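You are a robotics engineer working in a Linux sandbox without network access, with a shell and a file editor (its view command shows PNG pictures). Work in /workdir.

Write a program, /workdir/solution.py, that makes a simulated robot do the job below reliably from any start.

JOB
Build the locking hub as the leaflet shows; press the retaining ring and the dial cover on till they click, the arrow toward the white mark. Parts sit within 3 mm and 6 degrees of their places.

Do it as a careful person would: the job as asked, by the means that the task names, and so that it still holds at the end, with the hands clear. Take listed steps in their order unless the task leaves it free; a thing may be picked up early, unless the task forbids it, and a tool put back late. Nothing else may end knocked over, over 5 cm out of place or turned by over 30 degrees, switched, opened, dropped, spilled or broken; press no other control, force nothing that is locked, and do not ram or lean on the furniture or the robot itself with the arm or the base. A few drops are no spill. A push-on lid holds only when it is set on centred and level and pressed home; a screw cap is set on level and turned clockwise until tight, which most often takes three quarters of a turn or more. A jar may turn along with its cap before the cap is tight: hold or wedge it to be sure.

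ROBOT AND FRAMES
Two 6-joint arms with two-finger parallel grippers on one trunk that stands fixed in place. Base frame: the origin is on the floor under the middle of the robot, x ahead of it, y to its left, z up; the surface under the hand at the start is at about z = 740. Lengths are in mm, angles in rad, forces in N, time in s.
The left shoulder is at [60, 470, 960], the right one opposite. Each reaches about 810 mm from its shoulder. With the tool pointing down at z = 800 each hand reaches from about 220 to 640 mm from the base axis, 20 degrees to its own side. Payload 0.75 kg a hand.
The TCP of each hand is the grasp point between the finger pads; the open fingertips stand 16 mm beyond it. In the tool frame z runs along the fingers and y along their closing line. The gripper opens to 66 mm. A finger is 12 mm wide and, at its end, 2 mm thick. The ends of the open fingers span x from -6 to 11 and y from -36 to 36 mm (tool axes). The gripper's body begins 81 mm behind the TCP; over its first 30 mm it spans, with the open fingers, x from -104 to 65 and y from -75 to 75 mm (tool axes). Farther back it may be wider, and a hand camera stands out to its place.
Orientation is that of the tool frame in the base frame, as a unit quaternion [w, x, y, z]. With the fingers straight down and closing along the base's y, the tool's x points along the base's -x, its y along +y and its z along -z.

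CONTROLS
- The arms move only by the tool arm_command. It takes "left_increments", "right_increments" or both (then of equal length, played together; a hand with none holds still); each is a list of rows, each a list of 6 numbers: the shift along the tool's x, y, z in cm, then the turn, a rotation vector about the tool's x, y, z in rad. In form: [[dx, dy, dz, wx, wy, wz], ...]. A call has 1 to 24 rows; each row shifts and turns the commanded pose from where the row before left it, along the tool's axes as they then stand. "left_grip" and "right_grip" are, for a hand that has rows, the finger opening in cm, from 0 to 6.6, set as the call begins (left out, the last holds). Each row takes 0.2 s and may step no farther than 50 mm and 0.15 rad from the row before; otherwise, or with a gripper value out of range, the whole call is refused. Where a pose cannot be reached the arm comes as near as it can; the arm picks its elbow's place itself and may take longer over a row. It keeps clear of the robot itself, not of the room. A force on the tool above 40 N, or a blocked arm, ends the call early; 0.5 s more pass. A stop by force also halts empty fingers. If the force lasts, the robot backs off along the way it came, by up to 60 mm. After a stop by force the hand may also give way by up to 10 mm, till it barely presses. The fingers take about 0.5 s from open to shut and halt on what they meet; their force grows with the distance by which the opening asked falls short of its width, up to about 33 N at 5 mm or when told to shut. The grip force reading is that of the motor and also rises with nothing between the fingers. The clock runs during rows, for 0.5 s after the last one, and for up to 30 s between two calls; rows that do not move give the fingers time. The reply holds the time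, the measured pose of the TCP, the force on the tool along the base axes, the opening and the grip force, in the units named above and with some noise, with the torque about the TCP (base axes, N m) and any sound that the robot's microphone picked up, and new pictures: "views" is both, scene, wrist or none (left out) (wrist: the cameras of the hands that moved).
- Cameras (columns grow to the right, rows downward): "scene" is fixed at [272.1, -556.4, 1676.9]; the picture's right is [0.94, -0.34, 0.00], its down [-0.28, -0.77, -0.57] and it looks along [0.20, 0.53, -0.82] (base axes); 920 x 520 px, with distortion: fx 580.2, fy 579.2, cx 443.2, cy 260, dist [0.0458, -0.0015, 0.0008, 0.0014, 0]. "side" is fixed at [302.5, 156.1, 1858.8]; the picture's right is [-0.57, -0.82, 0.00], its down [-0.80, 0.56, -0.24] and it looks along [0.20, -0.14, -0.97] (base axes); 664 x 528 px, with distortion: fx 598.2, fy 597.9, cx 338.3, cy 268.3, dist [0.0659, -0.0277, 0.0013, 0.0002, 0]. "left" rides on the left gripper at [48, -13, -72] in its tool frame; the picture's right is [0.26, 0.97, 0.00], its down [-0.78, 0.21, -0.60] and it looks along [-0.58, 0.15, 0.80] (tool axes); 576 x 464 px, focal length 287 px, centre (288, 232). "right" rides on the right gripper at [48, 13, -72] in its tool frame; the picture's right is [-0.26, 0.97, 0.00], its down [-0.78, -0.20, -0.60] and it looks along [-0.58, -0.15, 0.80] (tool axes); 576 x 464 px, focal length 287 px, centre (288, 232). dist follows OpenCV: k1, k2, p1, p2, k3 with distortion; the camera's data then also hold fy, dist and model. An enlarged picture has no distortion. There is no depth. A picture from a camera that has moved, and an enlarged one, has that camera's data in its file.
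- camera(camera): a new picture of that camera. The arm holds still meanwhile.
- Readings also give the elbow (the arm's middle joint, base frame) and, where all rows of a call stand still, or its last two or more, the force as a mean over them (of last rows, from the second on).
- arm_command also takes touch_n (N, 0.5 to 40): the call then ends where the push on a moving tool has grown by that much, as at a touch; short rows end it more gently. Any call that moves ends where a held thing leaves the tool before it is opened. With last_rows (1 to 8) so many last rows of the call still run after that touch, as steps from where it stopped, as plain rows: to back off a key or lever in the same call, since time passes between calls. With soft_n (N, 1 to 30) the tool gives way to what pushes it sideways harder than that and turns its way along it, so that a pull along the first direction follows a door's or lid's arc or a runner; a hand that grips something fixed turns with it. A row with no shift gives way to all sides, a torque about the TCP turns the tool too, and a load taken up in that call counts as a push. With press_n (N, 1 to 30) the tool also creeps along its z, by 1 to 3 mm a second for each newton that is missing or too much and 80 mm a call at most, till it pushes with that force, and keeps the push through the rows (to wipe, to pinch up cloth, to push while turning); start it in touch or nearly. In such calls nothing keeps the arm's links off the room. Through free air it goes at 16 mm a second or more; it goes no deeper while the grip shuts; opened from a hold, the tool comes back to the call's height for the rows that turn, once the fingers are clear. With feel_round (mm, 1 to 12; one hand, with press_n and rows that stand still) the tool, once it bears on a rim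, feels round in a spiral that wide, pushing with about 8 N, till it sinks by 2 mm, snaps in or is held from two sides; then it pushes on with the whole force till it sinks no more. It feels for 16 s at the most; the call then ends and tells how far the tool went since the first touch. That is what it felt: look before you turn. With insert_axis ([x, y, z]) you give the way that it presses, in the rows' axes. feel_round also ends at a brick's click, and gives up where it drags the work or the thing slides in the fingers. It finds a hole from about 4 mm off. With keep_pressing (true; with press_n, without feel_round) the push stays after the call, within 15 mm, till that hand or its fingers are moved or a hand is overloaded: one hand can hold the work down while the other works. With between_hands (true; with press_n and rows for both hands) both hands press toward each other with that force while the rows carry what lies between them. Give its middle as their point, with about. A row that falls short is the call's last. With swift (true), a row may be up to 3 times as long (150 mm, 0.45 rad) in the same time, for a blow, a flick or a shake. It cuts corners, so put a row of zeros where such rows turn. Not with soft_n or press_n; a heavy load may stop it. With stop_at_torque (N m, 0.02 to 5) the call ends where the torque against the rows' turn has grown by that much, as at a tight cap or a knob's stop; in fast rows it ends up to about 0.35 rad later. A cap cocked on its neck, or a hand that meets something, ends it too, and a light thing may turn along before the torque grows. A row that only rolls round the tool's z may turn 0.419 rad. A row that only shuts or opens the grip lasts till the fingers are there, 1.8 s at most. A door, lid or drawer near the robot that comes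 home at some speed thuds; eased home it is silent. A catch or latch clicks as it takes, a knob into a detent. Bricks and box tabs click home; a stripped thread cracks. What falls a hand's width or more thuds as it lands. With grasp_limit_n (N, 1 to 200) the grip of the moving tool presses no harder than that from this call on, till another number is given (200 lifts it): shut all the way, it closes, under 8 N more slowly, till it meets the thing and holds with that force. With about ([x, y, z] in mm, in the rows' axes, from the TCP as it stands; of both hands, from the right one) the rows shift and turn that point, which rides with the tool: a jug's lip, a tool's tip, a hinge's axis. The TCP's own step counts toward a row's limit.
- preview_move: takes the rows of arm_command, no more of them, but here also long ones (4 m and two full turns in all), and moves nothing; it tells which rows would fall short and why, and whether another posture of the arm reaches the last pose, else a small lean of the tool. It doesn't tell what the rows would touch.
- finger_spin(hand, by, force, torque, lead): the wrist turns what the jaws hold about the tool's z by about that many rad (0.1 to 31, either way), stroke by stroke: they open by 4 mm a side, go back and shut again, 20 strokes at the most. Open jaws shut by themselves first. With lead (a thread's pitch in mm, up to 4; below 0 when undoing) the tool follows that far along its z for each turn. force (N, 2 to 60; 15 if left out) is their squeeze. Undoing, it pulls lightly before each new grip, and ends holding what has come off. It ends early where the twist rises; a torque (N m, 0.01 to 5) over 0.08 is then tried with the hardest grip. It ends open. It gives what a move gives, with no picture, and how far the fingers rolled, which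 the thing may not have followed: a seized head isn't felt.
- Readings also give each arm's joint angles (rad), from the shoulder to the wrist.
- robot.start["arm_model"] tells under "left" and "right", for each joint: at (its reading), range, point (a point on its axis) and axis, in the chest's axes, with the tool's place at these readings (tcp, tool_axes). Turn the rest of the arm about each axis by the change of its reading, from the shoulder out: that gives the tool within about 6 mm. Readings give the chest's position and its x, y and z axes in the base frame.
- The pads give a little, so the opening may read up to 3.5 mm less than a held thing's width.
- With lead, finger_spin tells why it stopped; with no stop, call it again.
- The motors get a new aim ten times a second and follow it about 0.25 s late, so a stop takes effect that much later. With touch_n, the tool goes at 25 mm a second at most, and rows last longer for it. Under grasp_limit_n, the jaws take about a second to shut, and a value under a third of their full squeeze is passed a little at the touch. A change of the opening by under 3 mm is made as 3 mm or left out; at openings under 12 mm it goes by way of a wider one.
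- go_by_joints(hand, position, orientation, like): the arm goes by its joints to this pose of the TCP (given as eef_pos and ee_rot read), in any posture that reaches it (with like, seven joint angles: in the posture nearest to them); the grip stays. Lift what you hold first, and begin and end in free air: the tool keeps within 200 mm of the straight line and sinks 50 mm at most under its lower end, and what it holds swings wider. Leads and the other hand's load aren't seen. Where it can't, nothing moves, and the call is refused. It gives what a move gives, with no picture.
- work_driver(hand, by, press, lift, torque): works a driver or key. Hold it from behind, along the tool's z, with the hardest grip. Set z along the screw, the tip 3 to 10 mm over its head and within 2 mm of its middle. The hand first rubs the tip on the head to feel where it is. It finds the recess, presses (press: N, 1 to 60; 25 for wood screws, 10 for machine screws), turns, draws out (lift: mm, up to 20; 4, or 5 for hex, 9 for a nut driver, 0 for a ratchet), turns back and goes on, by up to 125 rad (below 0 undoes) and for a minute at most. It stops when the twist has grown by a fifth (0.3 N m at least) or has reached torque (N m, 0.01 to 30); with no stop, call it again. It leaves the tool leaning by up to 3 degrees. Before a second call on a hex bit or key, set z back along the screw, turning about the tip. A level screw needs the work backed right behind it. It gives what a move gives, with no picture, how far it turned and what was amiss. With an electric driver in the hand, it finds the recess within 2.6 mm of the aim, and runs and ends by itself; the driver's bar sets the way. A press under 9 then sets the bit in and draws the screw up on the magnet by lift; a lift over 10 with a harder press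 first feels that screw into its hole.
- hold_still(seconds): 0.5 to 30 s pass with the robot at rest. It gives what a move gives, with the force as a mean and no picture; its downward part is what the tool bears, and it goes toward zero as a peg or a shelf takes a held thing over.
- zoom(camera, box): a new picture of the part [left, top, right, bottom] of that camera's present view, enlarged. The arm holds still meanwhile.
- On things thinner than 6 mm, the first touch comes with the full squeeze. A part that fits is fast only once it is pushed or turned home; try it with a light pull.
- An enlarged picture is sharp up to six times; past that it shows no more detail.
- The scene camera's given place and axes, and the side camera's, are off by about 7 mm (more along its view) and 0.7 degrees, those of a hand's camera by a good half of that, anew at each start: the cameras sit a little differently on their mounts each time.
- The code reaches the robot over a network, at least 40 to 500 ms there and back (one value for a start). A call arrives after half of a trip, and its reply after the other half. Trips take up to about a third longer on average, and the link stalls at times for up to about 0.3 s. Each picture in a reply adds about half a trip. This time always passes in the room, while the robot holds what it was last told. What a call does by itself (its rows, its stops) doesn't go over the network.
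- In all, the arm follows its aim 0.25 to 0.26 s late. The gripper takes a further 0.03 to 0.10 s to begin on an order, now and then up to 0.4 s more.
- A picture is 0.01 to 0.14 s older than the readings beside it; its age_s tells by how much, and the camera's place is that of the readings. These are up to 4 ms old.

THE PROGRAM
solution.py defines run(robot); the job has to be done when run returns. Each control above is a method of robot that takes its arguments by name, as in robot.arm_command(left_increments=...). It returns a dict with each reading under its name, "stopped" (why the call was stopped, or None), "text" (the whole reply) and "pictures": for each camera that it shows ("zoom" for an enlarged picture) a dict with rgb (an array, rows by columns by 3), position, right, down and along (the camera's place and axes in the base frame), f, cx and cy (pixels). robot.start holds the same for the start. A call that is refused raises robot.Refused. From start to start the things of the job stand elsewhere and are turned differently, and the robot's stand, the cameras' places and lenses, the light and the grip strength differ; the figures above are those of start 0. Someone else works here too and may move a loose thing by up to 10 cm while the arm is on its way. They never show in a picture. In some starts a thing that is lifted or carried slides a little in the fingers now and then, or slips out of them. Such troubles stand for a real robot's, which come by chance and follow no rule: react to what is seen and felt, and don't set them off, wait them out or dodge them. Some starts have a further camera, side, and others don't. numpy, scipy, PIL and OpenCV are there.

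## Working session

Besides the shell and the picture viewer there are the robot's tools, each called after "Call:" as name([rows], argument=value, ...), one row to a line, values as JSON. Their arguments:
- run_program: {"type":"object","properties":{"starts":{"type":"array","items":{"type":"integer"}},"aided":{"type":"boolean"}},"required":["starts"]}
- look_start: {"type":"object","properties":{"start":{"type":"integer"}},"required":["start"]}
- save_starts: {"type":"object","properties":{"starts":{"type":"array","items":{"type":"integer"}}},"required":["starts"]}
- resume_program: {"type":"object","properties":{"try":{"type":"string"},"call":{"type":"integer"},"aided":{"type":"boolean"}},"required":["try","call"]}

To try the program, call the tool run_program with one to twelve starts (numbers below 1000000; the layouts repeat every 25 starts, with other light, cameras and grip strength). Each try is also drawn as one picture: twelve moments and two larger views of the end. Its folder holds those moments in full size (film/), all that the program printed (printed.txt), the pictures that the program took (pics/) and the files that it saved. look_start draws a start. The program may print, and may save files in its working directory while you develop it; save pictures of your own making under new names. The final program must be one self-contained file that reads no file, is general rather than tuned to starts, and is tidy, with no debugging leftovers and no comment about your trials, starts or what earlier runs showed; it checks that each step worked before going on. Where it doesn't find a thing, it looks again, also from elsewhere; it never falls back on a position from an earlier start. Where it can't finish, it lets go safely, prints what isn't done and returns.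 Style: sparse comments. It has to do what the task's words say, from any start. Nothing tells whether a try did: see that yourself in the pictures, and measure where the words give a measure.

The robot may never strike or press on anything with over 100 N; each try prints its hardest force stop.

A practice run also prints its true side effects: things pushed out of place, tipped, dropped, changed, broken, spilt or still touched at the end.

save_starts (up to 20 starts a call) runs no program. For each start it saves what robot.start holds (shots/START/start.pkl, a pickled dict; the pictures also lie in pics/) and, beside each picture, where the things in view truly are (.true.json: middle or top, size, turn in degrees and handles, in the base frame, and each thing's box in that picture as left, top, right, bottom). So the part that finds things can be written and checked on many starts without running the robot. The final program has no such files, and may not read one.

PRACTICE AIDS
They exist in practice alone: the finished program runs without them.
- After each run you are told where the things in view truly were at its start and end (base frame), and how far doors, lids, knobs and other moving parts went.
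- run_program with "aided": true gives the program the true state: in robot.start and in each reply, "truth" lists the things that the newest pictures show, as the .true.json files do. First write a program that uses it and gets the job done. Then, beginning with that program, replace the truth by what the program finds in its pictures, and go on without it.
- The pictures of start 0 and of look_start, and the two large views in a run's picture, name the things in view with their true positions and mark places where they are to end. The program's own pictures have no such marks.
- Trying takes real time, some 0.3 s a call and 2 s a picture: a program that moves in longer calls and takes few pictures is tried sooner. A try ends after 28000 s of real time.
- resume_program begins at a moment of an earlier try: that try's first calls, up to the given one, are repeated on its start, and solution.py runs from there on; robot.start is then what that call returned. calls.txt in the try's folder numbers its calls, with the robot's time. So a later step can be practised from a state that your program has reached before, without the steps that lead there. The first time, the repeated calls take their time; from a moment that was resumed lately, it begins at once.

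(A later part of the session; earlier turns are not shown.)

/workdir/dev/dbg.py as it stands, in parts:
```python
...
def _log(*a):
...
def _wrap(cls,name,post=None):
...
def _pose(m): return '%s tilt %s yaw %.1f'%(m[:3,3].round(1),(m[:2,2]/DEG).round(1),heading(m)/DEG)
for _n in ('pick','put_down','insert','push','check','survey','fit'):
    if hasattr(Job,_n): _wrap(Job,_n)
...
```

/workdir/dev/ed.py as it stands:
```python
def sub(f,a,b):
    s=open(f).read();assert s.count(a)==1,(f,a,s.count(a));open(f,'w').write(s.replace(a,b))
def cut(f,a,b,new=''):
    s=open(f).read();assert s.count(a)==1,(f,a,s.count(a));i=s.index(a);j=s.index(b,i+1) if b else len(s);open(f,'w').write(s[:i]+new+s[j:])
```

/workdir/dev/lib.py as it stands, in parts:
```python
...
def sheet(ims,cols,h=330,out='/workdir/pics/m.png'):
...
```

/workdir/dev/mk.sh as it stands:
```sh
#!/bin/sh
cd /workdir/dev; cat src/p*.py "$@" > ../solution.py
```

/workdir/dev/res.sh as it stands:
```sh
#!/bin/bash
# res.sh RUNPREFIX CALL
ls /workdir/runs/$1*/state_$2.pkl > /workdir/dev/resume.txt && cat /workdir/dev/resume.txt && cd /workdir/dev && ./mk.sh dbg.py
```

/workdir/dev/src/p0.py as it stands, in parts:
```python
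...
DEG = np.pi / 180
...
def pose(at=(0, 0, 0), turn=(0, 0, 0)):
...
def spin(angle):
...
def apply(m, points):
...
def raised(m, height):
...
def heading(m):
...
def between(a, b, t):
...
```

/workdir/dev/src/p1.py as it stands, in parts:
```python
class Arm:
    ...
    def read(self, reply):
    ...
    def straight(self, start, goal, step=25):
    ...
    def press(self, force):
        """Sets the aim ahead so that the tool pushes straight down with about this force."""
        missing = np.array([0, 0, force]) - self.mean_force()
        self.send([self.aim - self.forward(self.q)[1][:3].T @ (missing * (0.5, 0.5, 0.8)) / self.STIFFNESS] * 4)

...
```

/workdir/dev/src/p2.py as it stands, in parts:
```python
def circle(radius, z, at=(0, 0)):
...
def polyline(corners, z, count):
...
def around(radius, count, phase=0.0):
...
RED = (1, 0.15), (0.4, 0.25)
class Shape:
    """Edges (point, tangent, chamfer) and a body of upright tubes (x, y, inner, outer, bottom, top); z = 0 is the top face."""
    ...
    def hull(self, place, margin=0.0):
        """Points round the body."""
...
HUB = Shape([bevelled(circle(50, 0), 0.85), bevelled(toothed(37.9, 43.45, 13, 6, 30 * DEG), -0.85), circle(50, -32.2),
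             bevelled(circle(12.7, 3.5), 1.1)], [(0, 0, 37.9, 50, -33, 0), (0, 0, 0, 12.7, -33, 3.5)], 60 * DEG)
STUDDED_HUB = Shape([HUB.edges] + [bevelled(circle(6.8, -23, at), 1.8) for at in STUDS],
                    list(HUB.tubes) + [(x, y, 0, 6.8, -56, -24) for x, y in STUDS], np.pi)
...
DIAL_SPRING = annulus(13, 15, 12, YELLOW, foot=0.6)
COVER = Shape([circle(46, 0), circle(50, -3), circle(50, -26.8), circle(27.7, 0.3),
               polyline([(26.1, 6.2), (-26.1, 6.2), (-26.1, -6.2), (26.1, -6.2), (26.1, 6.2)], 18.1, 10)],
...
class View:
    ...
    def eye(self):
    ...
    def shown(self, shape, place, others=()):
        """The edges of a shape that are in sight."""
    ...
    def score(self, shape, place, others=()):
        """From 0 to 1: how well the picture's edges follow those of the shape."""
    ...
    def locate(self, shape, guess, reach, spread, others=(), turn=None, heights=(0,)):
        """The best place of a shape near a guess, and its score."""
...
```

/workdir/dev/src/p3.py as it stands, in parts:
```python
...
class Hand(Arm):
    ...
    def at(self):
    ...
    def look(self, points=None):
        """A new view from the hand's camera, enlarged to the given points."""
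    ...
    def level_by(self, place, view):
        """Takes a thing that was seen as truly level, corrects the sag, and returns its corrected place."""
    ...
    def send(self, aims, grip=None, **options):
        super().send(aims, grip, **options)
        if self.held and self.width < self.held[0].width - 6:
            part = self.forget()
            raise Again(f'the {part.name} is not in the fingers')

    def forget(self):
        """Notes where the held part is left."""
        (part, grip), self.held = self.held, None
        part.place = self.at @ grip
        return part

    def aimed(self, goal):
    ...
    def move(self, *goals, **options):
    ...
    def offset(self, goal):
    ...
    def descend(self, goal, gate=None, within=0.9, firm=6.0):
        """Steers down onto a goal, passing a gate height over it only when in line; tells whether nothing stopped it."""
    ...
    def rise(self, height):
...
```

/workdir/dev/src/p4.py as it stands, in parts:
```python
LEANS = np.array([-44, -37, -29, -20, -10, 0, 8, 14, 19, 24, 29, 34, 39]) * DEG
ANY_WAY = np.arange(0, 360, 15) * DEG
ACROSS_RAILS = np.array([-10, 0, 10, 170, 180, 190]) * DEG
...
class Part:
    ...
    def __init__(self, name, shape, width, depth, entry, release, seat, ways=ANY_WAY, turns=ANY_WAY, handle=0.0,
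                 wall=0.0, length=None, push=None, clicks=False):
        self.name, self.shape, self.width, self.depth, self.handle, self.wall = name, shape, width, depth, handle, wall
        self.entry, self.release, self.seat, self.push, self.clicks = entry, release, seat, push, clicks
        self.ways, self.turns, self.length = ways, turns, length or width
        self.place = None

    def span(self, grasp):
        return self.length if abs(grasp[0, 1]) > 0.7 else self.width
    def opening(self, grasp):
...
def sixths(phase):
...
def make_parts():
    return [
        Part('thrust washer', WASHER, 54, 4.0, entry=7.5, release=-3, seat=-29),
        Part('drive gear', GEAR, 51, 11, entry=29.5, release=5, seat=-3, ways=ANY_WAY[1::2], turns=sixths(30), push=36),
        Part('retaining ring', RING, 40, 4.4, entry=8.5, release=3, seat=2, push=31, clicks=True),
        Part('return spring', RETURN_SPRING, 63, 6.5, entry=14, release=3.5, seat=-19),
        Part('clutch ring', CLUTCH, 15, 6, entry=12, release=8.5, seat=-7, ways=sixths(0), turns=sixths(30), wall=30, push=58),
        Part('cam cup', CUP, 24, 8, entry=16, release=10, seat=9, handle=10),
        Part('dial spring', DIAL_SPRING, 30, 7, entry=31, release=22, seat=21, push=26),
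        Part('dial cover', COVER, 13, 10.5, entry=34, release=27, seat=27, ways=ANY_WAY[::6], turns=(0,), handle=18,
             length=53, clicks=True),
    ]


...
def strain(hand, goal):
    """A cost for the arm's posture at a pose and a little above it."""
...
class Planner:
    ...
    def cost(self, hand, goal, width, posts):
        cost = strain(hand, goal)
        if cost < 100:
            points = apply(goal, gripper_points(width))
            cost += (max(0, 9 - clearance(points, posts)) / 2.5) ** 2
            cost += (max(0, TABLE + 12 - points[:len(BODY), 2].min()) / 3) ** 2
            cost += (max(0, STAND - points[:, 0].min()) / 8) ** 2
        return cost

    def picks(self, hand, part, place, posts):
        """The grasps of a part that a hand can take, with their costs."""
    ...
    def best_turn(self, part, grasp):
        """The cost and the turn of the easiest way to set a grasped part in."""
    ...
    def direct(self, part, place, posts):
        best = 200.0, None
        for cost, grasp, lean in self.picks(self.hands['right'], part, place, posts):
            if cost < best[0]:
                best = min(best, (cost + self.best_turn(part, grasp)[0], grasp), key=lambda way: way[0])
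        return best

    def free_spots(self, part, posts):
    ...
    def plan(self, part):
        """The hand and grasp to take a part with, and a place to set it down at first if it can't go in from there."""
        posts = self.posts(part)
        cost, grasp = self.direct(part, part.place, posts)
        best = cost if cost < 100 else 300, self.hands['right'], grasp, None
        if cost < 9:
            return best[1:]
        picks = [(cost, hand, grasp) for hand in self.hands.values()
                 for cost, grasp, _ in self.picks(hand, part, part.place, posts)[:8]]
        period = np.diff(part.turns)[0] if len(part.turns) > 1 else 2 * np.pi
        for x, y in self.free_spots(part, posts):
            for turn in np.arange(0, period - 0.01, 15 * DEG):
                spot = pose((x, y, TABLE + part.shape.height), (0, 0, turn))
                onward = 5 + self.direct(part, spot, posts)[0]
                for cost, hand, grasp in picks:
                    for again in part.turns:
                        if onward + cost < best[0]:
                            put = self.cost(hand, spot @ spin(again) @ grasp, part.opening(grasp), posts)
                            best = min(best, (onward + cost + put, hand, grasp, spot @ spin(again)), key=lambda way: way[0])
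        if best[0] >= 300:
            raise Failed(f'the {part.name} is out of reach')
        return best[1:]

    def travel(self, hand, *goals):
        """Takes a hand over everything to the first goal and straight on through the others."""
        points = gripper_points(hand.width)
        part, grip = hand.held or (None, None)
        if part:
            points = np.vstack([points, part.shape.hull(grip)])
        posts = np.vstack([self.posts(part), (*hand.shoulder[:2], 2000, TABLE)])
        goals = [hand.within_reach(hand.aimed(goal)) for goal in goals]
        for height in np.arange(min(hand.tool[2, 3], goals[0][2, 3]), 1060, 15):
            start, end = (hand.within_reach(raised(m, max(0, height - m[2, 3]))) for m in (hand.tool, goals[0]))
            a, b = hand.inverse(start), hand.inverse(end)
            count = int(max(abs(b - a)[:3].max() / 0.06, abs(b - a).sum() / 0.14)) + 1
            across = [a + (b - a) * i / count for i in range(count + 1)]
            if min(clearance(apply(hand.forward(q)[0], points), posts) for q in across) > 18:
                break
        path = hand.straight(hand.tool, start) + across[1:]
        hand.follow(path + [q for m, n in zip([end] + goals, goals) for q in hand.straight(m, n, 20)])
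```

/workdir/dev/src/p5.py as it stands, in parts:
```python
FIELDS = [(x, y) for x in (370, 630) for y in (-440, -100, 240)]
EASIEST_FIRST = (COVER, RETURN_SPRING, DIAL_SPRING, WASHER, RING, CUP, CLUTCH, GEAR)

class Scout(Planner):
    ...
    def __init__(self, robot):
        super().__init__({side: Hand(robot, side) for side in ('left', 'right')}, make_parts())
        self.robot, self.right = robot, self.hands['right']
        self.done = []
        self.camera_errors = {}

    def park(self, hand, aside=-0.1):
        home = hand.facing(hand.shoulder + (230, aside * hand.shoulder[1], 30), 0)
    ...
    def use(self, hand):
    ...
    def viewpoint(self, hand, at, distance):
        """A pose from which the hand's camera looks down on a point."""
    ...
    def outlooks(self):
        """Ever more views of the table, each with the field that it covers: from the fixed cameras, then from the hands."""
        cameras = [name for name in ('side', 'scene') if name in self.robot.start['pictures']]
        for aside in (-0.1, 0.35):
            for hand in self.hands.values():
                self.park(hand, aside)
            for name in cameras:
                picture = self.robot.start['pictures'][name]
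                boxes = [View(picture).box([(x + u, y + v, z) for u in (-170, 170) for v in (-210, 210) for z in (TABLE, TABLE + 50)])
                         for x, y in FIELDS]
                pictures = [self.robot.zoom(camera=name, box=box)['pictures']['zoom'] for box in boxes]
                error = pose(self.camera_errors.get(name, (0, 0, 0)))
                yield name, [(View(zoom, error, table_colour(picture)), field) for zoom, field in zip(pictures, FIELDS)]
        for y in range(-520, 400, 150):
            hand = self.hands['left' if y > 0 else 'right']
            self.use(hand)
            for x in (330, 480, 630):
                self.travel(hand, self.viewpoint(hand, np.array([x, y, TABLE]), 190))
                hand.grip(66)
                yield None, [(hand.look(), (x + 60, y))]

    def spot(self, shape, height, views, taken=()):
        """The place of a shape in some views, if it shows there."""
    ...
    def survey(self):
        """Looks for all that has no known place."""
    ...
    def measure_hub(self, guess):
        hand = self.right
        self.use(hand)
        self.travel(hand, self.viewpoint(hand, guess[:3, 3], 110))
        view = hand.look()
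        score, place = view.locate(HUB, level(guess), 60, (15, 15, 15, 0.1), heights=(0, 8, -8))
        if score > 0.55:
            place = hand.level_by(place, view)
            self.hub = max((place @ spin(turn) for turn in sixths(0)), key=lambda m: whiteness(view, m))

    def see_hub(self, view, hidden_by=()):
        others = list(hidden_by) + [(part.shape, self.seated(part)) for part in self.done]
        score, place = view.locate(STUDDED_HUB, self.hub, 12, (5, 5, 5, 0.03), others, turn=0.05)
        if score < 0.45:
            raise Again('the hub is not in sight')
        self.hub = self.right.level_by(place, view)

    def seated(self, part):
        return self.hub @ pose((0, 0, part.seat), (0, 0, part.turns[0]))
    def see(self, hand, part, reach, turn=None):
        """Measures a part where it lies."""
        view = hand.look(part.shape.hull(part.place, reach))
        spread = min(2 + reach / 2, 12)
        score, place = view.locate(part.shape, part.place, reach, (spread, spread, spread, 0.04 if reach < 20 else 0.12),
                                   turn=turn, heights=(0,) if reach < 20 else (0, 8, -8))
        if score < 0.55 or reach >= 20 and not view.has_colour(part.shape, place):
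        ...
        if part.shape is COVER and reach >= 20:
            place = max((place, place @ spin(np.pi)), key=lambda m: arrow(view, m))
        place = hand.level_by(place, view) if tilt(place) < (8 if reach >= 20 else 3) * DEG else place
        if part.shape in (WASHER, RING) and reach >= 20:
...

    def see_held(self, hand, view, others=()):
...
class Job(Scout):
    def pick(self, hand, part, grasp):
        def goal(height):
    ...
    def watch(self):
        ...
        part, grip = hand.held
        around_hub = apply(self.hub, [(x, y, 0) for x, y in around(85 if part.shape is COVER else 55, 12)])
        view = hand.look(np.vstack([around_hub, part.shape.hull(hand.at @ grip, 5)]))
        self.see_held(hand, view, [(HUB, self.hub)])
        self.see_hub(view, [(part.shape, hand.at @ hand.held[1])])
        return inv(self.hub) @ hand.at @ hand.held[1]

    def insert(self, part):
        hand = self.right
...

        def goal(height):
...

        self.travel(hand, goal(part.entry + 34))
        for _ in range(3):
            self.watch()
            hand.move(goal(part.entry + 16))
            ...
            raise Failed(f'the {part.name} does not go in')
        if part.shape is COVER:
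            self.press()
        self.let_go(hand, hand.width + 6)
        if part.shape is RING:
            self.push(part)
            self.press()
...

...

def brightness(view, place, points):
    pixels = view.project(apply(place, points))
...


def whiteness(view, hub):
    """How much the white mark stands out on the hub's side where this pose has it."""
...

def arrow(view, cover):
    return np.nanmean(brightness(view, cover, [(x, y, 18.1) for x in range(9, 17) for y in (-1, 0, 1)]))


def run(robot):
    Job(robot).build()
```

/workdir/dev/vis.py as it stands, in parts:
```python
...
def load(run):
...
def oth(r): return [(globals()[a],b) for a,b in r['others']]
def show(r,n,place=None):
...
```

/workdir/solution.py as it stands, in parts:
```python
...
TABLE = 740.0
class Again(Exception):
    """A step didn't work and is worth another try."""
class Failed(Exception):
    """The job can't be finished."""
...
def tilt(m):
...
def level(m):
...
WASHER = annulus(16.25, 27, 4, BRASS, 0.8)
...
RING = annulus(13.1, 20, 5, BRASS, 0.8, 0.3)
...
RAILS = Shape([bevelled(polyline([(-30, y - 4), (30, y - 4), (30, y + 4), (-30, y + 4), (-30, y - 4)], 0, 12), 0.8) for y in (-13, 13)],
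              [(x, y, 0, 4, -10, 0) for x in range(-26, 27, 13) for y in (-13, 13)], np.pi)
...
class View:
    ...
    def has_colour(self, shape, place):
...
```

View /workdir/pics/m.png

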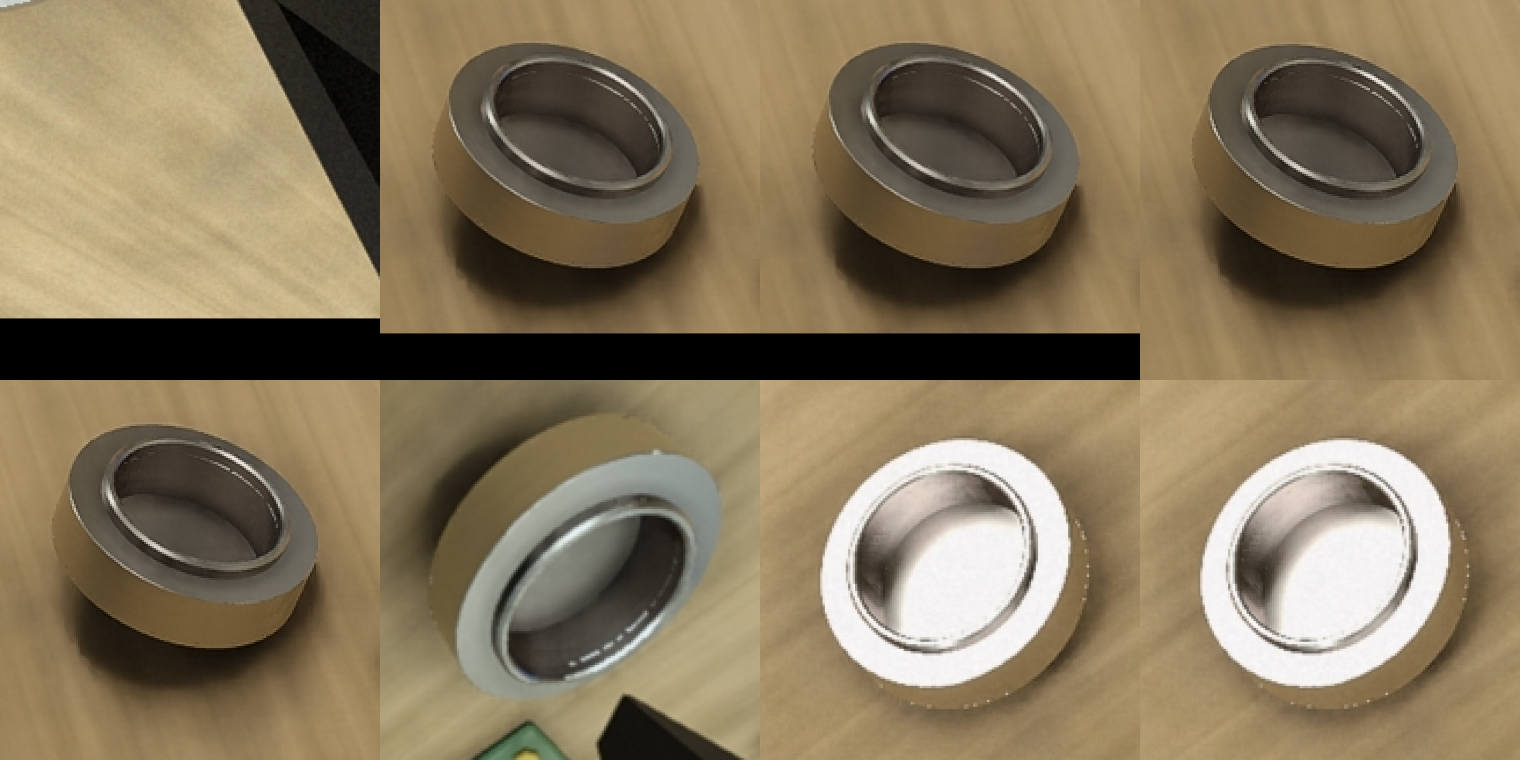

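```bash
cd /workdir/dev && python3 - <<'EOF'
from ed import *
cut('src/p2.py',"COVER = Shape(","RAILS = ","""DIAL = Shape([polyline([(26.1, 6.2), (-26.1, 6.2), (-26.1, -6.2), (26.1, -6.2), (26.1, 6.2)], 18.1, 10),
              polyline([(8, 5), (8, -5), (22.5, 0), (8, 5)], 18.1, 7)], [(x, 0, 0, 6.4, 0, 18) for x in range(-21, 22, 7)], 2 * np.pi)
COVER = Shape([circle(46, 0), circle(50, -3), circle(50, -26.8), circle(27.7, 0.3), DIAL.edges],
              [(0, 0, 0, 50, -27, -3), (0, 0, 0, 46, -4, 0), (0, 0, 0, 27.3, 0, 3), (0, 0, 0, 37, -34, -27), *DIAL.tubes], np.pi, RED)
""")
sub('src/p5.py',"""            place = max((place, place @ spin(np.pi)), key=lambda m: arrow(view, m))
""","""            place = view.locate(DIAL, place, 2, (0.3, 0.3, 0.3, 0.002))[1]
""")
cut('src/p5.py',"def arrow(","def run(")
sub('src/p5.py',"""        around_hub = apply(self.hub, [(x, y, 0) for x, y in around(85 if part.shape is COVER else 55, 12)])
        view = hand.look(np.vstack([around_hub, part.shape.hull(hand.at @ grip, 5)]))
        self.see_held(hand, view, [(HUB, self.hub)])
        self.see_hub(view, [(part.shape, hand.at @ hand.held[1])])
        return inv(self.hub) @ hand.at @ hand.held[1]
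""","""        view = hand.look(np.vstack([apply(self.hub, circle(55, 0)[:, :3]), part.shape.hull(hand.at @ grip, 5)]))
        self.see_held(hand, view, [(HUB, self.hub)])
        if part.shape is not COVER:
            self.see_hub(view, [(part.shape, hand.at @ hand.held[1])])
        return inv(self.hub) @ hand.at @ hand.held[1]

    def glance(self, over):
        \"\"\"Measures the hub from both sides, past a part that hides it from above.\"\"\"
        hand, seen = self.right, []
        part, grip = hand.held
        for aside in (-110, 110):
            swing = spin(aside / norm(over[:2, 3] - hand.shoulder[:2]))
            self.travel(hand, pose(hand.shoulder) @ swing @ pose(-hand.shoulder) @ over)
            self.see_hub(hand.look(), [(part.shape, hand.at @ grip)])
            seen.append(self.hub)
        self.hub = between(*seen, 0.5)
""")
sub('src/p5.py',"""        self.travel(hand, goal(part.entry + 34))
        for _ in range(3):
""","""        if part.shape is COVER:
            self.glance(goal(part.entry + 34))
        self.travel(hand, goal(part.entry + 34))
        for _ in range(3):
""")
sub('src/p4.py',"entry=34, release=27, seat=27","entry=43, release=27, seat=27")
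EOF
cat > t1.py <<'EOF'
from vis import *
for run,i in (('031',0),('031',5),('030',0),('030',5)):
    r=load(run)[i];v=view(r);t=time.time();s,m=v.locate(COVER,r['guess'],50,r['spread'],**r['k']);s2,m2=v.locate(DIAL,m,2,(.3,.3,.3,.002));print(run,i,s,heading(m)/DEG,s2,heading(m2)/DEG,v.score(COVER,m2),time.time()-t)
EOF
python3 t1.py; ./res.sh 028 444
```

```text
031 0 0.701354 -88.66247901043906 0.73717475 107.17383735927466 0.7776896 0.7953875064849854
031 5 0.82939214 152.9766237155304 0.77323854 153.05680377968946 0.8254024 0.7621092796325684
030 0 0.70331967 -88.8018104916302 0.7467915 107.49636473761507 0.77968156 0.9185254573822021
030 5 0.8274306 134.12048695756656 0.779379 134.14833562007433 0.8208877 0.8120498657226562
/workdir/runs/028_start0/state_444.pkl
```

Call:
resume_program(try="028_start0", call=444, aided=true)

```text
start 0: the program ran to its end; ended at 676 s after 55 calls; force stops 0; side effects: lh cap is still touched; picture: runs/032_start0/film.png
truly, at the start (base frame, mm): thrust washer middle [539.0, 275.0, 762.0], turned -65.0 degrees; drive gear middle [576.0, 364.0, 759.0], turned -170.0 degrees; return spring middle [374.0, -4.0, 747.0], turned -129.0 degrees; dial spring middle [412.0, -87.0, 746.0], turned -127.0 degrees; clutch ring middle [498.0, -266.0, 746.0], turned 100.0 degrees; cam cup middle [380.0, -301.0, 753.0], turned -125.0 degrees; retaining ring middle [577.0, 193.0, 762.0], turned -65.0 degrees; dial cover middle [651.0, -325.0, 766.0], turned -162.0 degrees
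truly, at the end (base frame, mm): dial spring middle [559.0, -51.0, 843.0], turned -111.0 degrees; clutch ring middle [560.0, -50.0, 815.0], turned 89.0 degrees; cam cup middle [559.0, -51.0, 834.0], turned -50.0 degrees; dial cover middle [624.0, -139.0, 884.0], turned -99.0 degrees; leaflet middle [864.0, -50.0, 873.0], turned -90.0 degrees; parts board middle [608.0, 257.0, 750.0], turned -65.0 degrees
the hub is not in sight
.py", line 1038, in insert
    self.glance(goal(part.entry + 34))
    ~~~~~~~~~~~^^^^^^^^^^^^^^^^^^^^^^^
  File "solution.py", line 1025, in glance
    self.see_hub(hand.look(), [(part.shape, hand.at @ grip)])
    ~~~~~~~~~~~~^^^^^^^^^^^^^^^^^^^^^^^^^^^^^^^^^^^^^^^^^^^^^
  File "solution.py", line 927, in see_hub
    raise Again('the hub is not in sight')
<run_path>.Again: the hub is not in sight
```

```bash
cd /workdir && D=$(ls -d runs/* | tail -1); grep -E 'plan|grip \(1\) 0' $D/log.txt; sed -n '/insert dial cover/,$p' $D/log.txt | cut -c1-260 | head -50
```

```text
  444 plan (0) right lean 14 q [ 0.24 -0.43  0.73  0.02  1.03 -0.1 ] spot [300. -80.]
  447 plan (0) right lean 14 q [ 0.24 -0.43  0.75  0.02  1.   -0.07] spot [340. -40.]
  464 grip (1) 0 -> 53.7
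  476 plan (0) right lean 37 q [ 1.22 -0.4   0.83 -0.58  1.47 -0.98] spot None
  479 plan (0) right lean 37 q [ 1.22 -0.41  0.85 -0.59  1.45 -0.98] spot None
  495 grip (1) 0 -> 13.7
497 insert dial cover
      T dial cover [624.0, -139.0, 884.0] -99.0 2
   v12 STUDDED_HUB r12 0.00 [559.6 -46.8 827.4] d [0. 0. 0.] tilt [-0. -0.] yaw -179.9 0.2s
Traceback (most recent call last):
  File "solution.py", line 1235, in run
    try: _run(_Robot(robot))
         ~~~~^^^^^^^^^^^^^^^
  File "solution.py", line 1130, in run
    Job(robot).build()
    ~~~~~~~~~~~~~~~~^^
  File "solution.py", line 1110, in build
    self.fit(part)
    ~~~~~~~~^^^^^^
  File "solution.py", line 1217, in _fit2
    return _fit(s,p)
  File "solution.py", line 1152, in g
    c=_S['calls'];r=f(self,*a,**k)
                    ~^^^^^^^^^^^^^
  File "solution.py", line 1099, in fit
    return self.insert(part)
           ~~~~~~~~~~~^^^^^^
  File "solution.py", line 1152, in g
    c=_S['calls'];r=f(self,*a,**k)
                    ~^^^^^^^^^^^^^
  File "solution.py", line 1038, in insert
    self.glance(goal(part.entry + 34))
    ~~~~~~~~~~~^^^^^^^^^^^^^^^^^^^^^^^
  File "solution.py", line 1025, in glance
    self.see_hub(hand.look(), [(part.shape, hand.at @ grip)])
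    ~~~~~~~~~~~~^^^^^^^^^^^^^^^^^^^^^^^^^^^^^^^^^^^^^^^^^^^^^
  File "solution.py", line 927, in see_hub
    raise Again('the hub is not in sight')
<run_path>.Again: the hub is not in sight
```

```bash
cd /workdir/dev && python3 - <<'EOF'
from vis import *
ims=[]
for run,i in (('032',12),('031',11)):
    r=load(run)[i];v=view(r);print(v.shown(STUDDED_HUB,r['guess'],oth(r)).mean(),v.shown(STUDDED_HUB,r['guess']).mean());ims.append(show(r,i))
sheet(ims,2,520)
EOF
```

```text
0.05737704918032787 0.07991803278688525
0.020491803278688523 0.35860655737704916
```

View /workdir/pics/m.png

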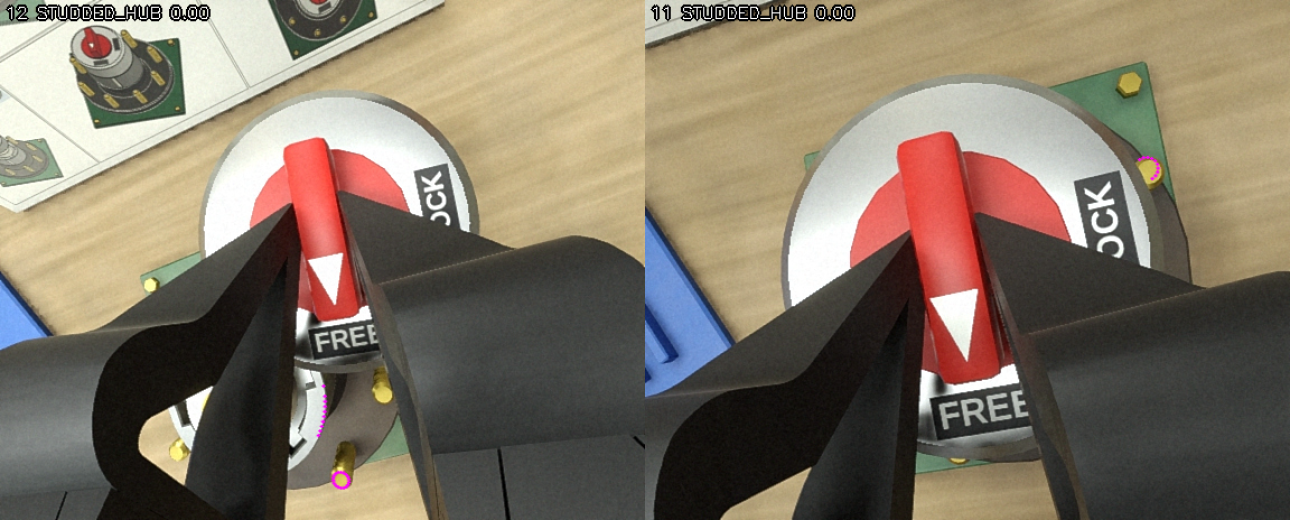

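```bash
cd /workdir/dev && python3 - <<'EOF'
from ed import *
cut('src/p5.py',"    def glance(","    def insert(")
sub('src/p5.py',"""        if part.shape is COVER:
            self.glance(goal(part.entry + 34))
""","""        hand.sag = self.hub_sag
""")
sub('src/p5.py',"""        self.hub = self.right.level_by(place, view)
""","""        self.hub = self.right.level_by(place, view)
        self.hub_sag = self.right.sag
""")
sub('src/p5.py',"""            self.hub = max((place @ spin(turn) for turn in sixths(0)), key=lambda m: whiteness(view, m))
""","""            self.hub = max((place @ spin(turn) for turn in sixths(0)), key=lambda m: whiteness(view, m))
            self.hub_sag = hand.sag
""")
sub('src/p5.py',"""        self.camera_errors = {}
""","""        self.camera_errors = {}
        self.hub_sag = np.eye(4)
""")
sub('src/p5.py',"""            self.use(hand)
            self.pick(hand, part, grasp)
""","""            self.use(hand)
            if part.shape is COVER and spot is None:
                # The cover will hide the hub, so that is measured first in the same posture.
                self.travel(hand, raised(self.hub, part.entry + 10) @ grasp)
                self.see_hub(hand.look(STUDDED_HUB.hull(self.hub)))
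            self.pick(hand, part, grasp)
""")
EOF
./res.sh 028 444
```

```text
/workdir/runs/028_start0/state_444.pkl
```

Call:
resume_program(try="028_start0", call=444, aided=true)

```text
start 0: the program ran to its end; ended at 782 s after 144 calls; force stops 0; side effects: none; picture: runs/033_start0/film.png
truly, at the start (base frame, mm): thrust washer middle [539.0, 275.0, 762.0], turned -65.0 degrees; drive gear middle [576.0, 364.0, 759.0], turned -170.0 degrees; return spring middle [374.0, -4.0, 747.0], turned -129.0 degrees; dial spring middle [412.0, -87.0, 746.0], turned -127.0 degrees; clutch ring middle [498.0, -266.0, 746.0], turned 100.0 degrees; cam cup middle [380.0, -301.0, 753.0], turned -125.0 degrees; retaining ring middle [577.0, 193.0, 762.0], turned -65.0 degrees; dial cover middle [651.0, -325.0, 766.0], turned -162.0 degrees
truly, at the end (base frame, mm): dial spring middle [559.0, -51.0, 843.0], turned -111.0 degrees; clutch ring middle [560.0, -50.0, 815.0], turned 89.0 degrees; cam cup middle [559.0, -51.0, 834.0], turned -50.0 degrees; dial cover middle [560.0, -50.0, 848.0], turned -89.0 degrees; leaflet middle [864.0, -50.0, 873.0], turned -90.0 degrees; parts board middle [608.0, 257.0, 750.0], turned -65.0 degrees
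the hub is not in sight
, in fit
    self.fetch(part)
    ~~~~~~~~~~^^^^^^
  File "solution.py", line 998, in fetch
    hand = self.plan(part)[0]
           ~~~~~~~~~^^^^^^
  File "solution.py", line 1147, in g
    c=_S['calls'];r=f(self,*a,**k)
                    ~^^^^^^^^^^^^^
  File "solution.py", line 793, in plan
    raise Failed(f'the {part.name} is out of reach')
<run_path>.Failed: the dial cover is out of reach
```

```bash
cd /workdir && D=$(ls -d runs/* | tail -1); grep -E 'STUDDED' $D/log.txt | head -1; sed -n '/insert dial cover/,$p' $D/log.txt | cut -c1-260 | head -40
```

```text
   v8 STUDDED_HUB r12 0.93 [559.9 -46.2 828.7] d [0.4 0.6 1.3] tilt [-1.6  0.6] yaw 179.8 0.2s
498 insert dial cover
      T dial cover [556.0, -47.0, 890.0] -90.0 1
      T dial cover [556.0, -47.0, 889.0] -90.0 1
   v13 COVER r4 0.79 [554.1 -42.9 897.3] d [ 0.  -0.3 -0.6] tilt [ 1. -0.] yaw 179.7 0.1s
  500 watch (1) [ 3.9 -2.6 68.7] tilt [-1.  0.] yaw -0.1
      T dial cover [560.0, -50.0, 881.0] -90.0 0
  504 descend True 0.1,0.1,10 0.6,-0.7,8 1.0,-0.1,4 0.6,-0.4,1
      T dial cover [561.0, -51.0, 872.0] -90.0 0
   v14 COVER r4 0.82 [558.9 -46.1 879.7] d [ 0.2 -0.1  0.1] tilt [0. 0.] yaw 179.5 0.1s
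  505 watch (1) [-0.9  0.6 51.1] tilt [-0. -0.] yaw -0.3
  515 descend False 0.9,-0.6,24 -0.1,-0.8,19 0.7,-0.5,17 0.7,-0.0,14 0.3,-0.0,11 0.4,0.2,8 -0.3,0.3,4 0.8,-0.5,2 0.9,-0.0,1 0.9,-0.0,1 1.0,0.4,1(F8)
      T dial cover [561.0, -50.0, 849.0] -90.0 0
   v15 COVER r4 0.83 [558.7 -44.7 856.9] d [-0.2  0.2  0.3] tilt [0.1 0.1] yaw 179.8 0.1s
  516 watch (1) [-0.7 -0.8 28.4] tilt [-0.1 -0.1] yaw 0.1
      T dial cover [560.0, -50.0, 849.0] -90.0 0
  517 press (1) 10 F [ 0.23 -1.24  8.82] at [552.2 -45.  876.6] None
      T dial cover [561.0, -49.0, 849.0] -89.0 0
  518 press (1) 15 F [ 1.82  1.69 18.02] at [552.6 -44.9 876. ] None
  519 press (1) 20 F [-3.76 -4.6  18.17] at [552.6 -44.9 876. ] None
  520 !! heard: snap
      T dial cover [560.0, -50.0, 848.0] -89.0 0
  520 press (1) 25 F [-1.14 -2.01 27.11] at [551.8 -45.3 874.9] None
  521 grip (1) 20 -> 21.3
522 check dial cover
  525 grip (1) 66 -> 65.8
   v16 STUDDED_HUB r12 0.29 [555.7 -51.6 822.9] d [-2.3 -6.1 -5.6] tilt [ 2.4 -0.7] yaw -178.6 0.3s
526 survey
  spot 17 COVER 
  spot 22 HUB 0.44/0.46/0.23/0.22/0.21 COVER 
  spot 22 COVER 
  spot 27 HUB 0.44/0.46/0.23/0.23/0.20 COVER 
  557 grip (1) 66 -> 65.8
  560 grip (1) 66 -> 65.8
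  563 grip (1) 66 -> 65.8
  566 grip (1) 66 -> 65.8
  569 grip (1) 66 -> 65.8
  572 grip (1) 66 -> 65.8
  575 grip (1) 66 -> 65.8
  578 grip (1) 66 -> 65.8
  581 grip (1) 66 -> 65.8
```

```bash
cd /workdir
cd dev && python3 - <<'EOF'
from ed import *
sub('src/p1.py',"(missing * (0.5, 0.5, 0.8))","(missing * (0.25, 0.25, 0.8))")
sub('src/p3.py',"""            part = self.forget()
            raise Again(f'the {part.name} is not in the fingers')

    def forget(self):
        \"\"\"Notes where the held part is left.\"\"\"
        (part, grip), self.held = self.held, None
        part.place = self.at @ grip
        return part
""","""            part = self.held[0]
            self.release(part.width + 4)
            part.place = None
            raise Again(f'the {part.name} is not in the fingers')

    def release(self, opening):
        (part, grip), self.held = self.held, None
        part.place = self.at @ grip
        self.grip(opening)
""")
sub('src/p4.py',"""        self.place = None

    def span""","""        self.place, self.missed = None, []

    def span""")
sub('src/p4.py',"""                if cost < 100:
                    found.append((cost, grasp, lean))
""","""                cost += 5 * sum(abs(closing @ (place @ grasp)[:3, 1]) > 0.95 for closing in part.missed)
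                if cost < 100:
                    found.append((cost, grasp))
""")
sub('src/p4.py',"for cost, grasp, lean in self.picks(","for cost, grasp in self.picks(")
sub('src/p4.py',"for cost, grasp, _ in self.picks(","for cost, grasp in self.picks(")
sub('src/p4.py',"""for q in hand.straight(m, n, 20)])
""","""for q in hand.straight(m, n, 20)])
        if hand.reply['stopped']:
            raise Again('the arm was stopped on its way')
""")
cut('src/p5.py',"    def see_hub(","def brightness(",'''    def stack(self):
        return [(part.shape, part.place) for part in self.done]

    def see_hub(self, view, hidden_by=()):
        score, place = view.locate(STUDDED_HUB, self.hub, 12, (5, 5, 5, 0.03), [*hidden_by, *self.stack()], turn=0.05)
        if score < 0.45:
            raise Again('the hub is not in sight')
        self.hub = self.right.level_by(place, view)
        self.hub_sag = self.right.sag

    def seated(self, part):
        return self.hub @ pose((0, 0, part.seat), (0, 0, part.turns[0]))

    def see(self, hand, part, reach, turn=None):
        """Measures a part where it lies."""
        view = hand.look(part.shape.hull(part.place, reach))
        spread, afresh = min(2 + reach / 2, 12), turn is None
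        score, place = view.locate(part.shape, part.place, reach, (spread, spread, spread, 0.12 if afresh else 0.04),
                                   turn=turn, heights=(0, 8, -8) if afresh else (0,))
        if score < 0.55 or afresh and not view.has_colour(part.shape, place):
            part.place = None
            raise Again(f'the {part.name} is not where it was')
        if part.shape is COVER and afresh:
            place = view.locate(DIAL, place, 2, (0.3, 0.3, 0.3, 0.002))[1]
        place = hand.level_by(place, view) if tilt(place) < (7 if afresh else 3) * DEG else place
        if part.shape in (WASHER, RING) and afresh:
            score, rails = view.locate(RAILS, raised(place, -part.shape.height), 3, (1, 1, 0.5, 0.005), [(part.shape, place)])
            part.ways = ACROSS_RAILS if score > 0.3 else ANY_WAY
            place = place @ spin(heading(inv(place) @ rails))
        part.place = place

    def see_neighbours(self, hand, part):
        for other in self.parts:
            if other is not part and other not in self.done and other.place is not None:
                if norm((other.place - part.place)[:2, 3]) < other.shape.radius + part.shape.radius + 45:
                    view = hand.look(other.shape.hull(other.place, 20))
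                    score, place = view.locate(other.shape, other.place, 20, (8, 8, 8, 0.1), [(part.shape, part.place)])
                    other.place = place if score > 0.55 else other.place

    def see_held(self, hand, view, others=()):
        part, grip = hand.held
        score, place = view.locate(part.shape, hand.at @ grip, 4, (2, 2, 2, 0.05), others, turn=0.06)
        if score < 0.62:
            pivoted = [hand.at @ pose((0, 0, 12), (0, angle, 0)) @ pose((0, 0, -12)) @ grip for angle in np.arange(-2, 3) * 0.2]
            score, place = max([(score, place)] + [view.locate(part.shape, guess, 10, (4, 4, 4, 0.1), others, turn=0.3)
                                                   for guess in pivoted], key=lambda found: found[0])
        if score < 0.45:
            raise Again(f'the {part.name} has slipped')
        hand.held = part, inv(hand.at) @ place

    def see_seat(self, part):
        """Where a part lies in the hub, relative to its seat; None if it isn't seen there."""
        hand = self.right
        self.use(hand)
        self.travel(hand, self.viewpoint(hand, self.hub[:3, 3], 70 + max(0, part.seat)))
        hand.grip(66)
        view = hand.look(STUDDED_HUB.hull(self.hub))
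        if part.shape is not COVER:
            self.see_hub(view, [(part.shape, self.seated(part))])
        view = hand.look(np.vstack([HUB.hull(self.hub, 5), part.shape.hull(raised(self.hub, part.entry))]))
        others = [(HUB, self.hub)] + self.stack()
        best = 0.5, None
        for height in np.arange(0, part.entry - part.seat + 6, 5):
            found = view.locate(part.shape, raised(self.seated(part), height), 8, (3, 3, 3, 0.08), others, turn=0.1)
            best = max(best, found, key=lambda found: found[0])
            if best[0] > 0.7:
                break
        part.place = best[1]
        return None if part.place is None else inv(self.seated(part)) @ part.place


class Job(Scout):
    def pick(self, hand, part, grasp):
        def goal(height):
            return raised(part.place @ grasp, height)

        self.travel(hand, goal(part.depth + 34))
        hand.grip(part.opening(grasp))
        self.see(hand, part, 12, 0.1)
        hand.move(goal(part.depth + 15))
        hand.descend(goal(part.depth + 7))
        self.see(hand, part, 5, 0.05)
        hand.descend(goal(0), part.depth, 0.6 if part.width > 60 else 1.0)
        self.see(hand, part, 4, 0.05)
        if -hand.offset(goal(0))[2] < 0.5 * part.depth:
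            hand.held = part, inv(hand.at) @ part.place
            hand.grip(0)
            if abs(hand.width + 1.5 - part.span(grasp)) < 3.5:
                hand.rise(30)
                return self.see_held(hand, hand.look(part.shape.hull(hand.at @ hand.held[1], 8)))
            hand.release(part.opening(grasp))
        part.missed.append(hand.at[:3, 1])
        raise Again(f'the {part.name} was not gripped well')

    def put_down(self, hand, spot):
        part, grip = hand.held
        self.travel(hand, raised(spot, 40) @ inv(grip), raised(spot, 15) @ inv(grip))
        hand.descend(raised(spot, -20) @ inv(grip), firm=5)
        hand.release(part.opening(inv(grip)))
        hand.rise(35)
        part.place, part.missed = level(part.place), []
        part.ways = ANY_WAY if part.ways is ACROSS_RAILS else part.ways

    def set_aside(self, hand):
        part, grip = hand.held
        posts = self.posts(part)
        spots = [pose((x, y, TABLE + part.shape.height), (0, 0, turn)) for x, y in self.free_spots(part, posts) for turn in ANY_WAY]
        self.put_down(hand, min(spots, key=lambda spot: self.cost(hand, spot @ inv(grip), 66, posts)))

    def fetch(self, part):
        """Ends with the part in the right hand, held so that it can go in."""
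        for _ in range(4):
            hand = self.plan(part)[0]
            self.use(hand)
            self.travel(hand, self.viewpoint(hand, part.place[:3, 3], 100))
            hand.grip(66)
            self.see(hand, part, 50)
            self.see_neighbours(hand, part)
            hand, grasp, spot = self.plan(part)
            self.use(hand)
            if part.shape is COVER and spot is None:
                # The cover will hide the hub, so that is measured first in the same posture.
                self.travel(hand, raised(self.hub, part.entry + 10) @ grasp)
                self.see_hub(hand.look(STUDDED_HUB.hull(self.hub)))
            self.pick(hand, part, grasp)
            if spot is None:
                return
            self.put_down(hand, spot)
        raise Again(f'the {part.name} was not brought to the hub')

    def watch(self):
        """Measures the hub and the held part in one picture; gives the part's pose in the hub's frame."""
        hand = self.right
        part, grip = hand.held
        view = hand.look(np.vstack([apply(self.hub, circle(55, 0)[:, :3]), part.shape.hull(hand.at @ grip, 5)]))
        self.see_held(hand, view, [(HUB, self.hub)])
        if part.shape is not COVER:
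            self.see_hub(view, [(part.shape, hand.at @ hand.held[1])])
        return inv(self.hub) @ hand.at @ hand.held[1]

    def insert(self, part):
        hand = self.right
        turn = self.best_turn(part, inv(hand.held[1]))[1]
        hand.sag = self.hub_sag
        shift = np.eye(4)

        def goal(height):
            return self.hub @ pose((0, 0, height), (0, 0, turn)) @ shift @ inv(hand.held[1])

        self.travel(hand, goal(part.entry + 34))
        for x, y, twist in RETRIES:
            shift = pose((x, y, 0), (0, 0, twist * DEG))
            self.watch()
            if strain(hand, goal(part.entry)) > 40:
                break
            hand.move(goal(part.entry + 16))
            hand.descend(goal(part.entry + 7))
            self.watch()
            hand.descend(goal(part.release), part.entry - part.release, firm=7.5)
            now = self.watch()
            if now[2, 3] < part.release + 3 and tilt(now) < 6 * DEG:
                if part.shape is COVER:
                    self.press(part)
                hand.release(hand.width + 6)
                return hand.rise(35)
            hand.rise(part.entry + 30 - now[2, 3])
        raise Again(f'the {part.name} does not go in')

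    def push(self, part):
        """Presses a part down with the fingertips."""
        hand = self.right
        hand.grip(part.push)
        over = raised(self.hub, part.handle)
        grasp = min((part.grasp(way, lean) for way in ANY_WAY for lean in LEANS[LEANS >= 0]),
                    key=lambda g: strain(hand, raised(over, part.seat) @ g))
        tips = apply(grasp, [(x, 0, 16) for x in (-1.45, 8.1)])
        grasp = pose(-tips[tips[:, 2].argmin()]) @ grasp
        self.travel(hand, raised(over, max(0, (part.place - self.hub)[2, 3]) + 22) @ grasp)
        if part.shape is not COVER:
            self.see_hub(hand.look(HUB.hull(self.hub, 5)), [(part.shape, part.place)])
        hand.descend(raised(self.hub, part.handle + part.seat - 4) @ grasp, 10, firm=8)
        if part.clicks:
            self.press(part)
        hand.rise(35)

    def press(self, part):
        hand = self.right
        for force in (10, 15, 20, 24, 28, 31, 34, 35):
            if hand.clicked or hand.reply['stopped']:
                break
            hand.press(force)

    def is_home(self, part):
        """Checks a part that is in the hub, and pushes it down if it sits too high."""
        if part.shape is RING and not self.right.clicked:
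            self.push(part)
        for pushes in range(3):
            off = self.see_seat(part)
            if off is None:
                return False
            if abs(off[2, 3]) < 2.8 and tilt(off) < 3.5 * DEG and (self.right.clicked or not part.clicks):
                part.place = self.seated(part)
                return True
            if pushes == 2 or part.push is None or norm(off[:2, 3]) > 4:
                return False
            self.push(part)

    def recover(self):
        for hand in self.hands.values():
            if hand.tool[2, 3] < TABLE + 170:
                hand.rise(40)
            if hand.held:
                self.set_aside(hand)

    def fit(self, part):
        self.right.clicked = False
        for attempt in range(8):
            try:
                if attempt:
                    self.recover()
                if part.place is None:
                    self.survey()
                if part.place is None:
                    raise Failed(f'the {part.name} was not found')
                self.fetch(part)
                self.insert(part)
                if self.is_home(part):
                    return
                print(f'the {part.name} is not home')
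            except Again as trouble:
                print(trouble)
        raise Failed(f'the {part.name} could not be fitted')

    def build(self):
        self.survey()
        for part in self.parts[len(self.done):]:
            self.fit(part)
            self.done.append(part)
        self.park(self.right)


''')
sub('src/p5.py',"EASIEST_FIRST =","RETRIES = [(0, 0, 0), (0, 0, 0), (0.8, 0, 1.5), (-0.8, 0, -1.5), (0, 0.8, -1.5), (0, -0.8, 1.5)]\nEASIEST_FIRST =")
sub('src/p4.py',"length=53, clicks","length=54, push=0, clicks")
sub('dbg.py',"for _n in ('pick','put_down','insert','push','check','survey','fit'):","_wrap(Job,'see_seat',lambda s,r,p:'None' if r is None else _pose(r))\n_print=print\ndef print(*a,**k):\n    _print(*a,**k)\n    if not k: _log(_S['calls'],'PRINT',*a)\nfor _n in ('pick','put_down','insert','push','recover','survey','fit'):")
EOF
sed -i "s/|watch|/|watch|see_seat|/" brief.sh; ./mk.sh dbg.py; python3 -c "import ast;ast.parse(open('/workdir/solution.py').read())"
```

```text
(no output)
```

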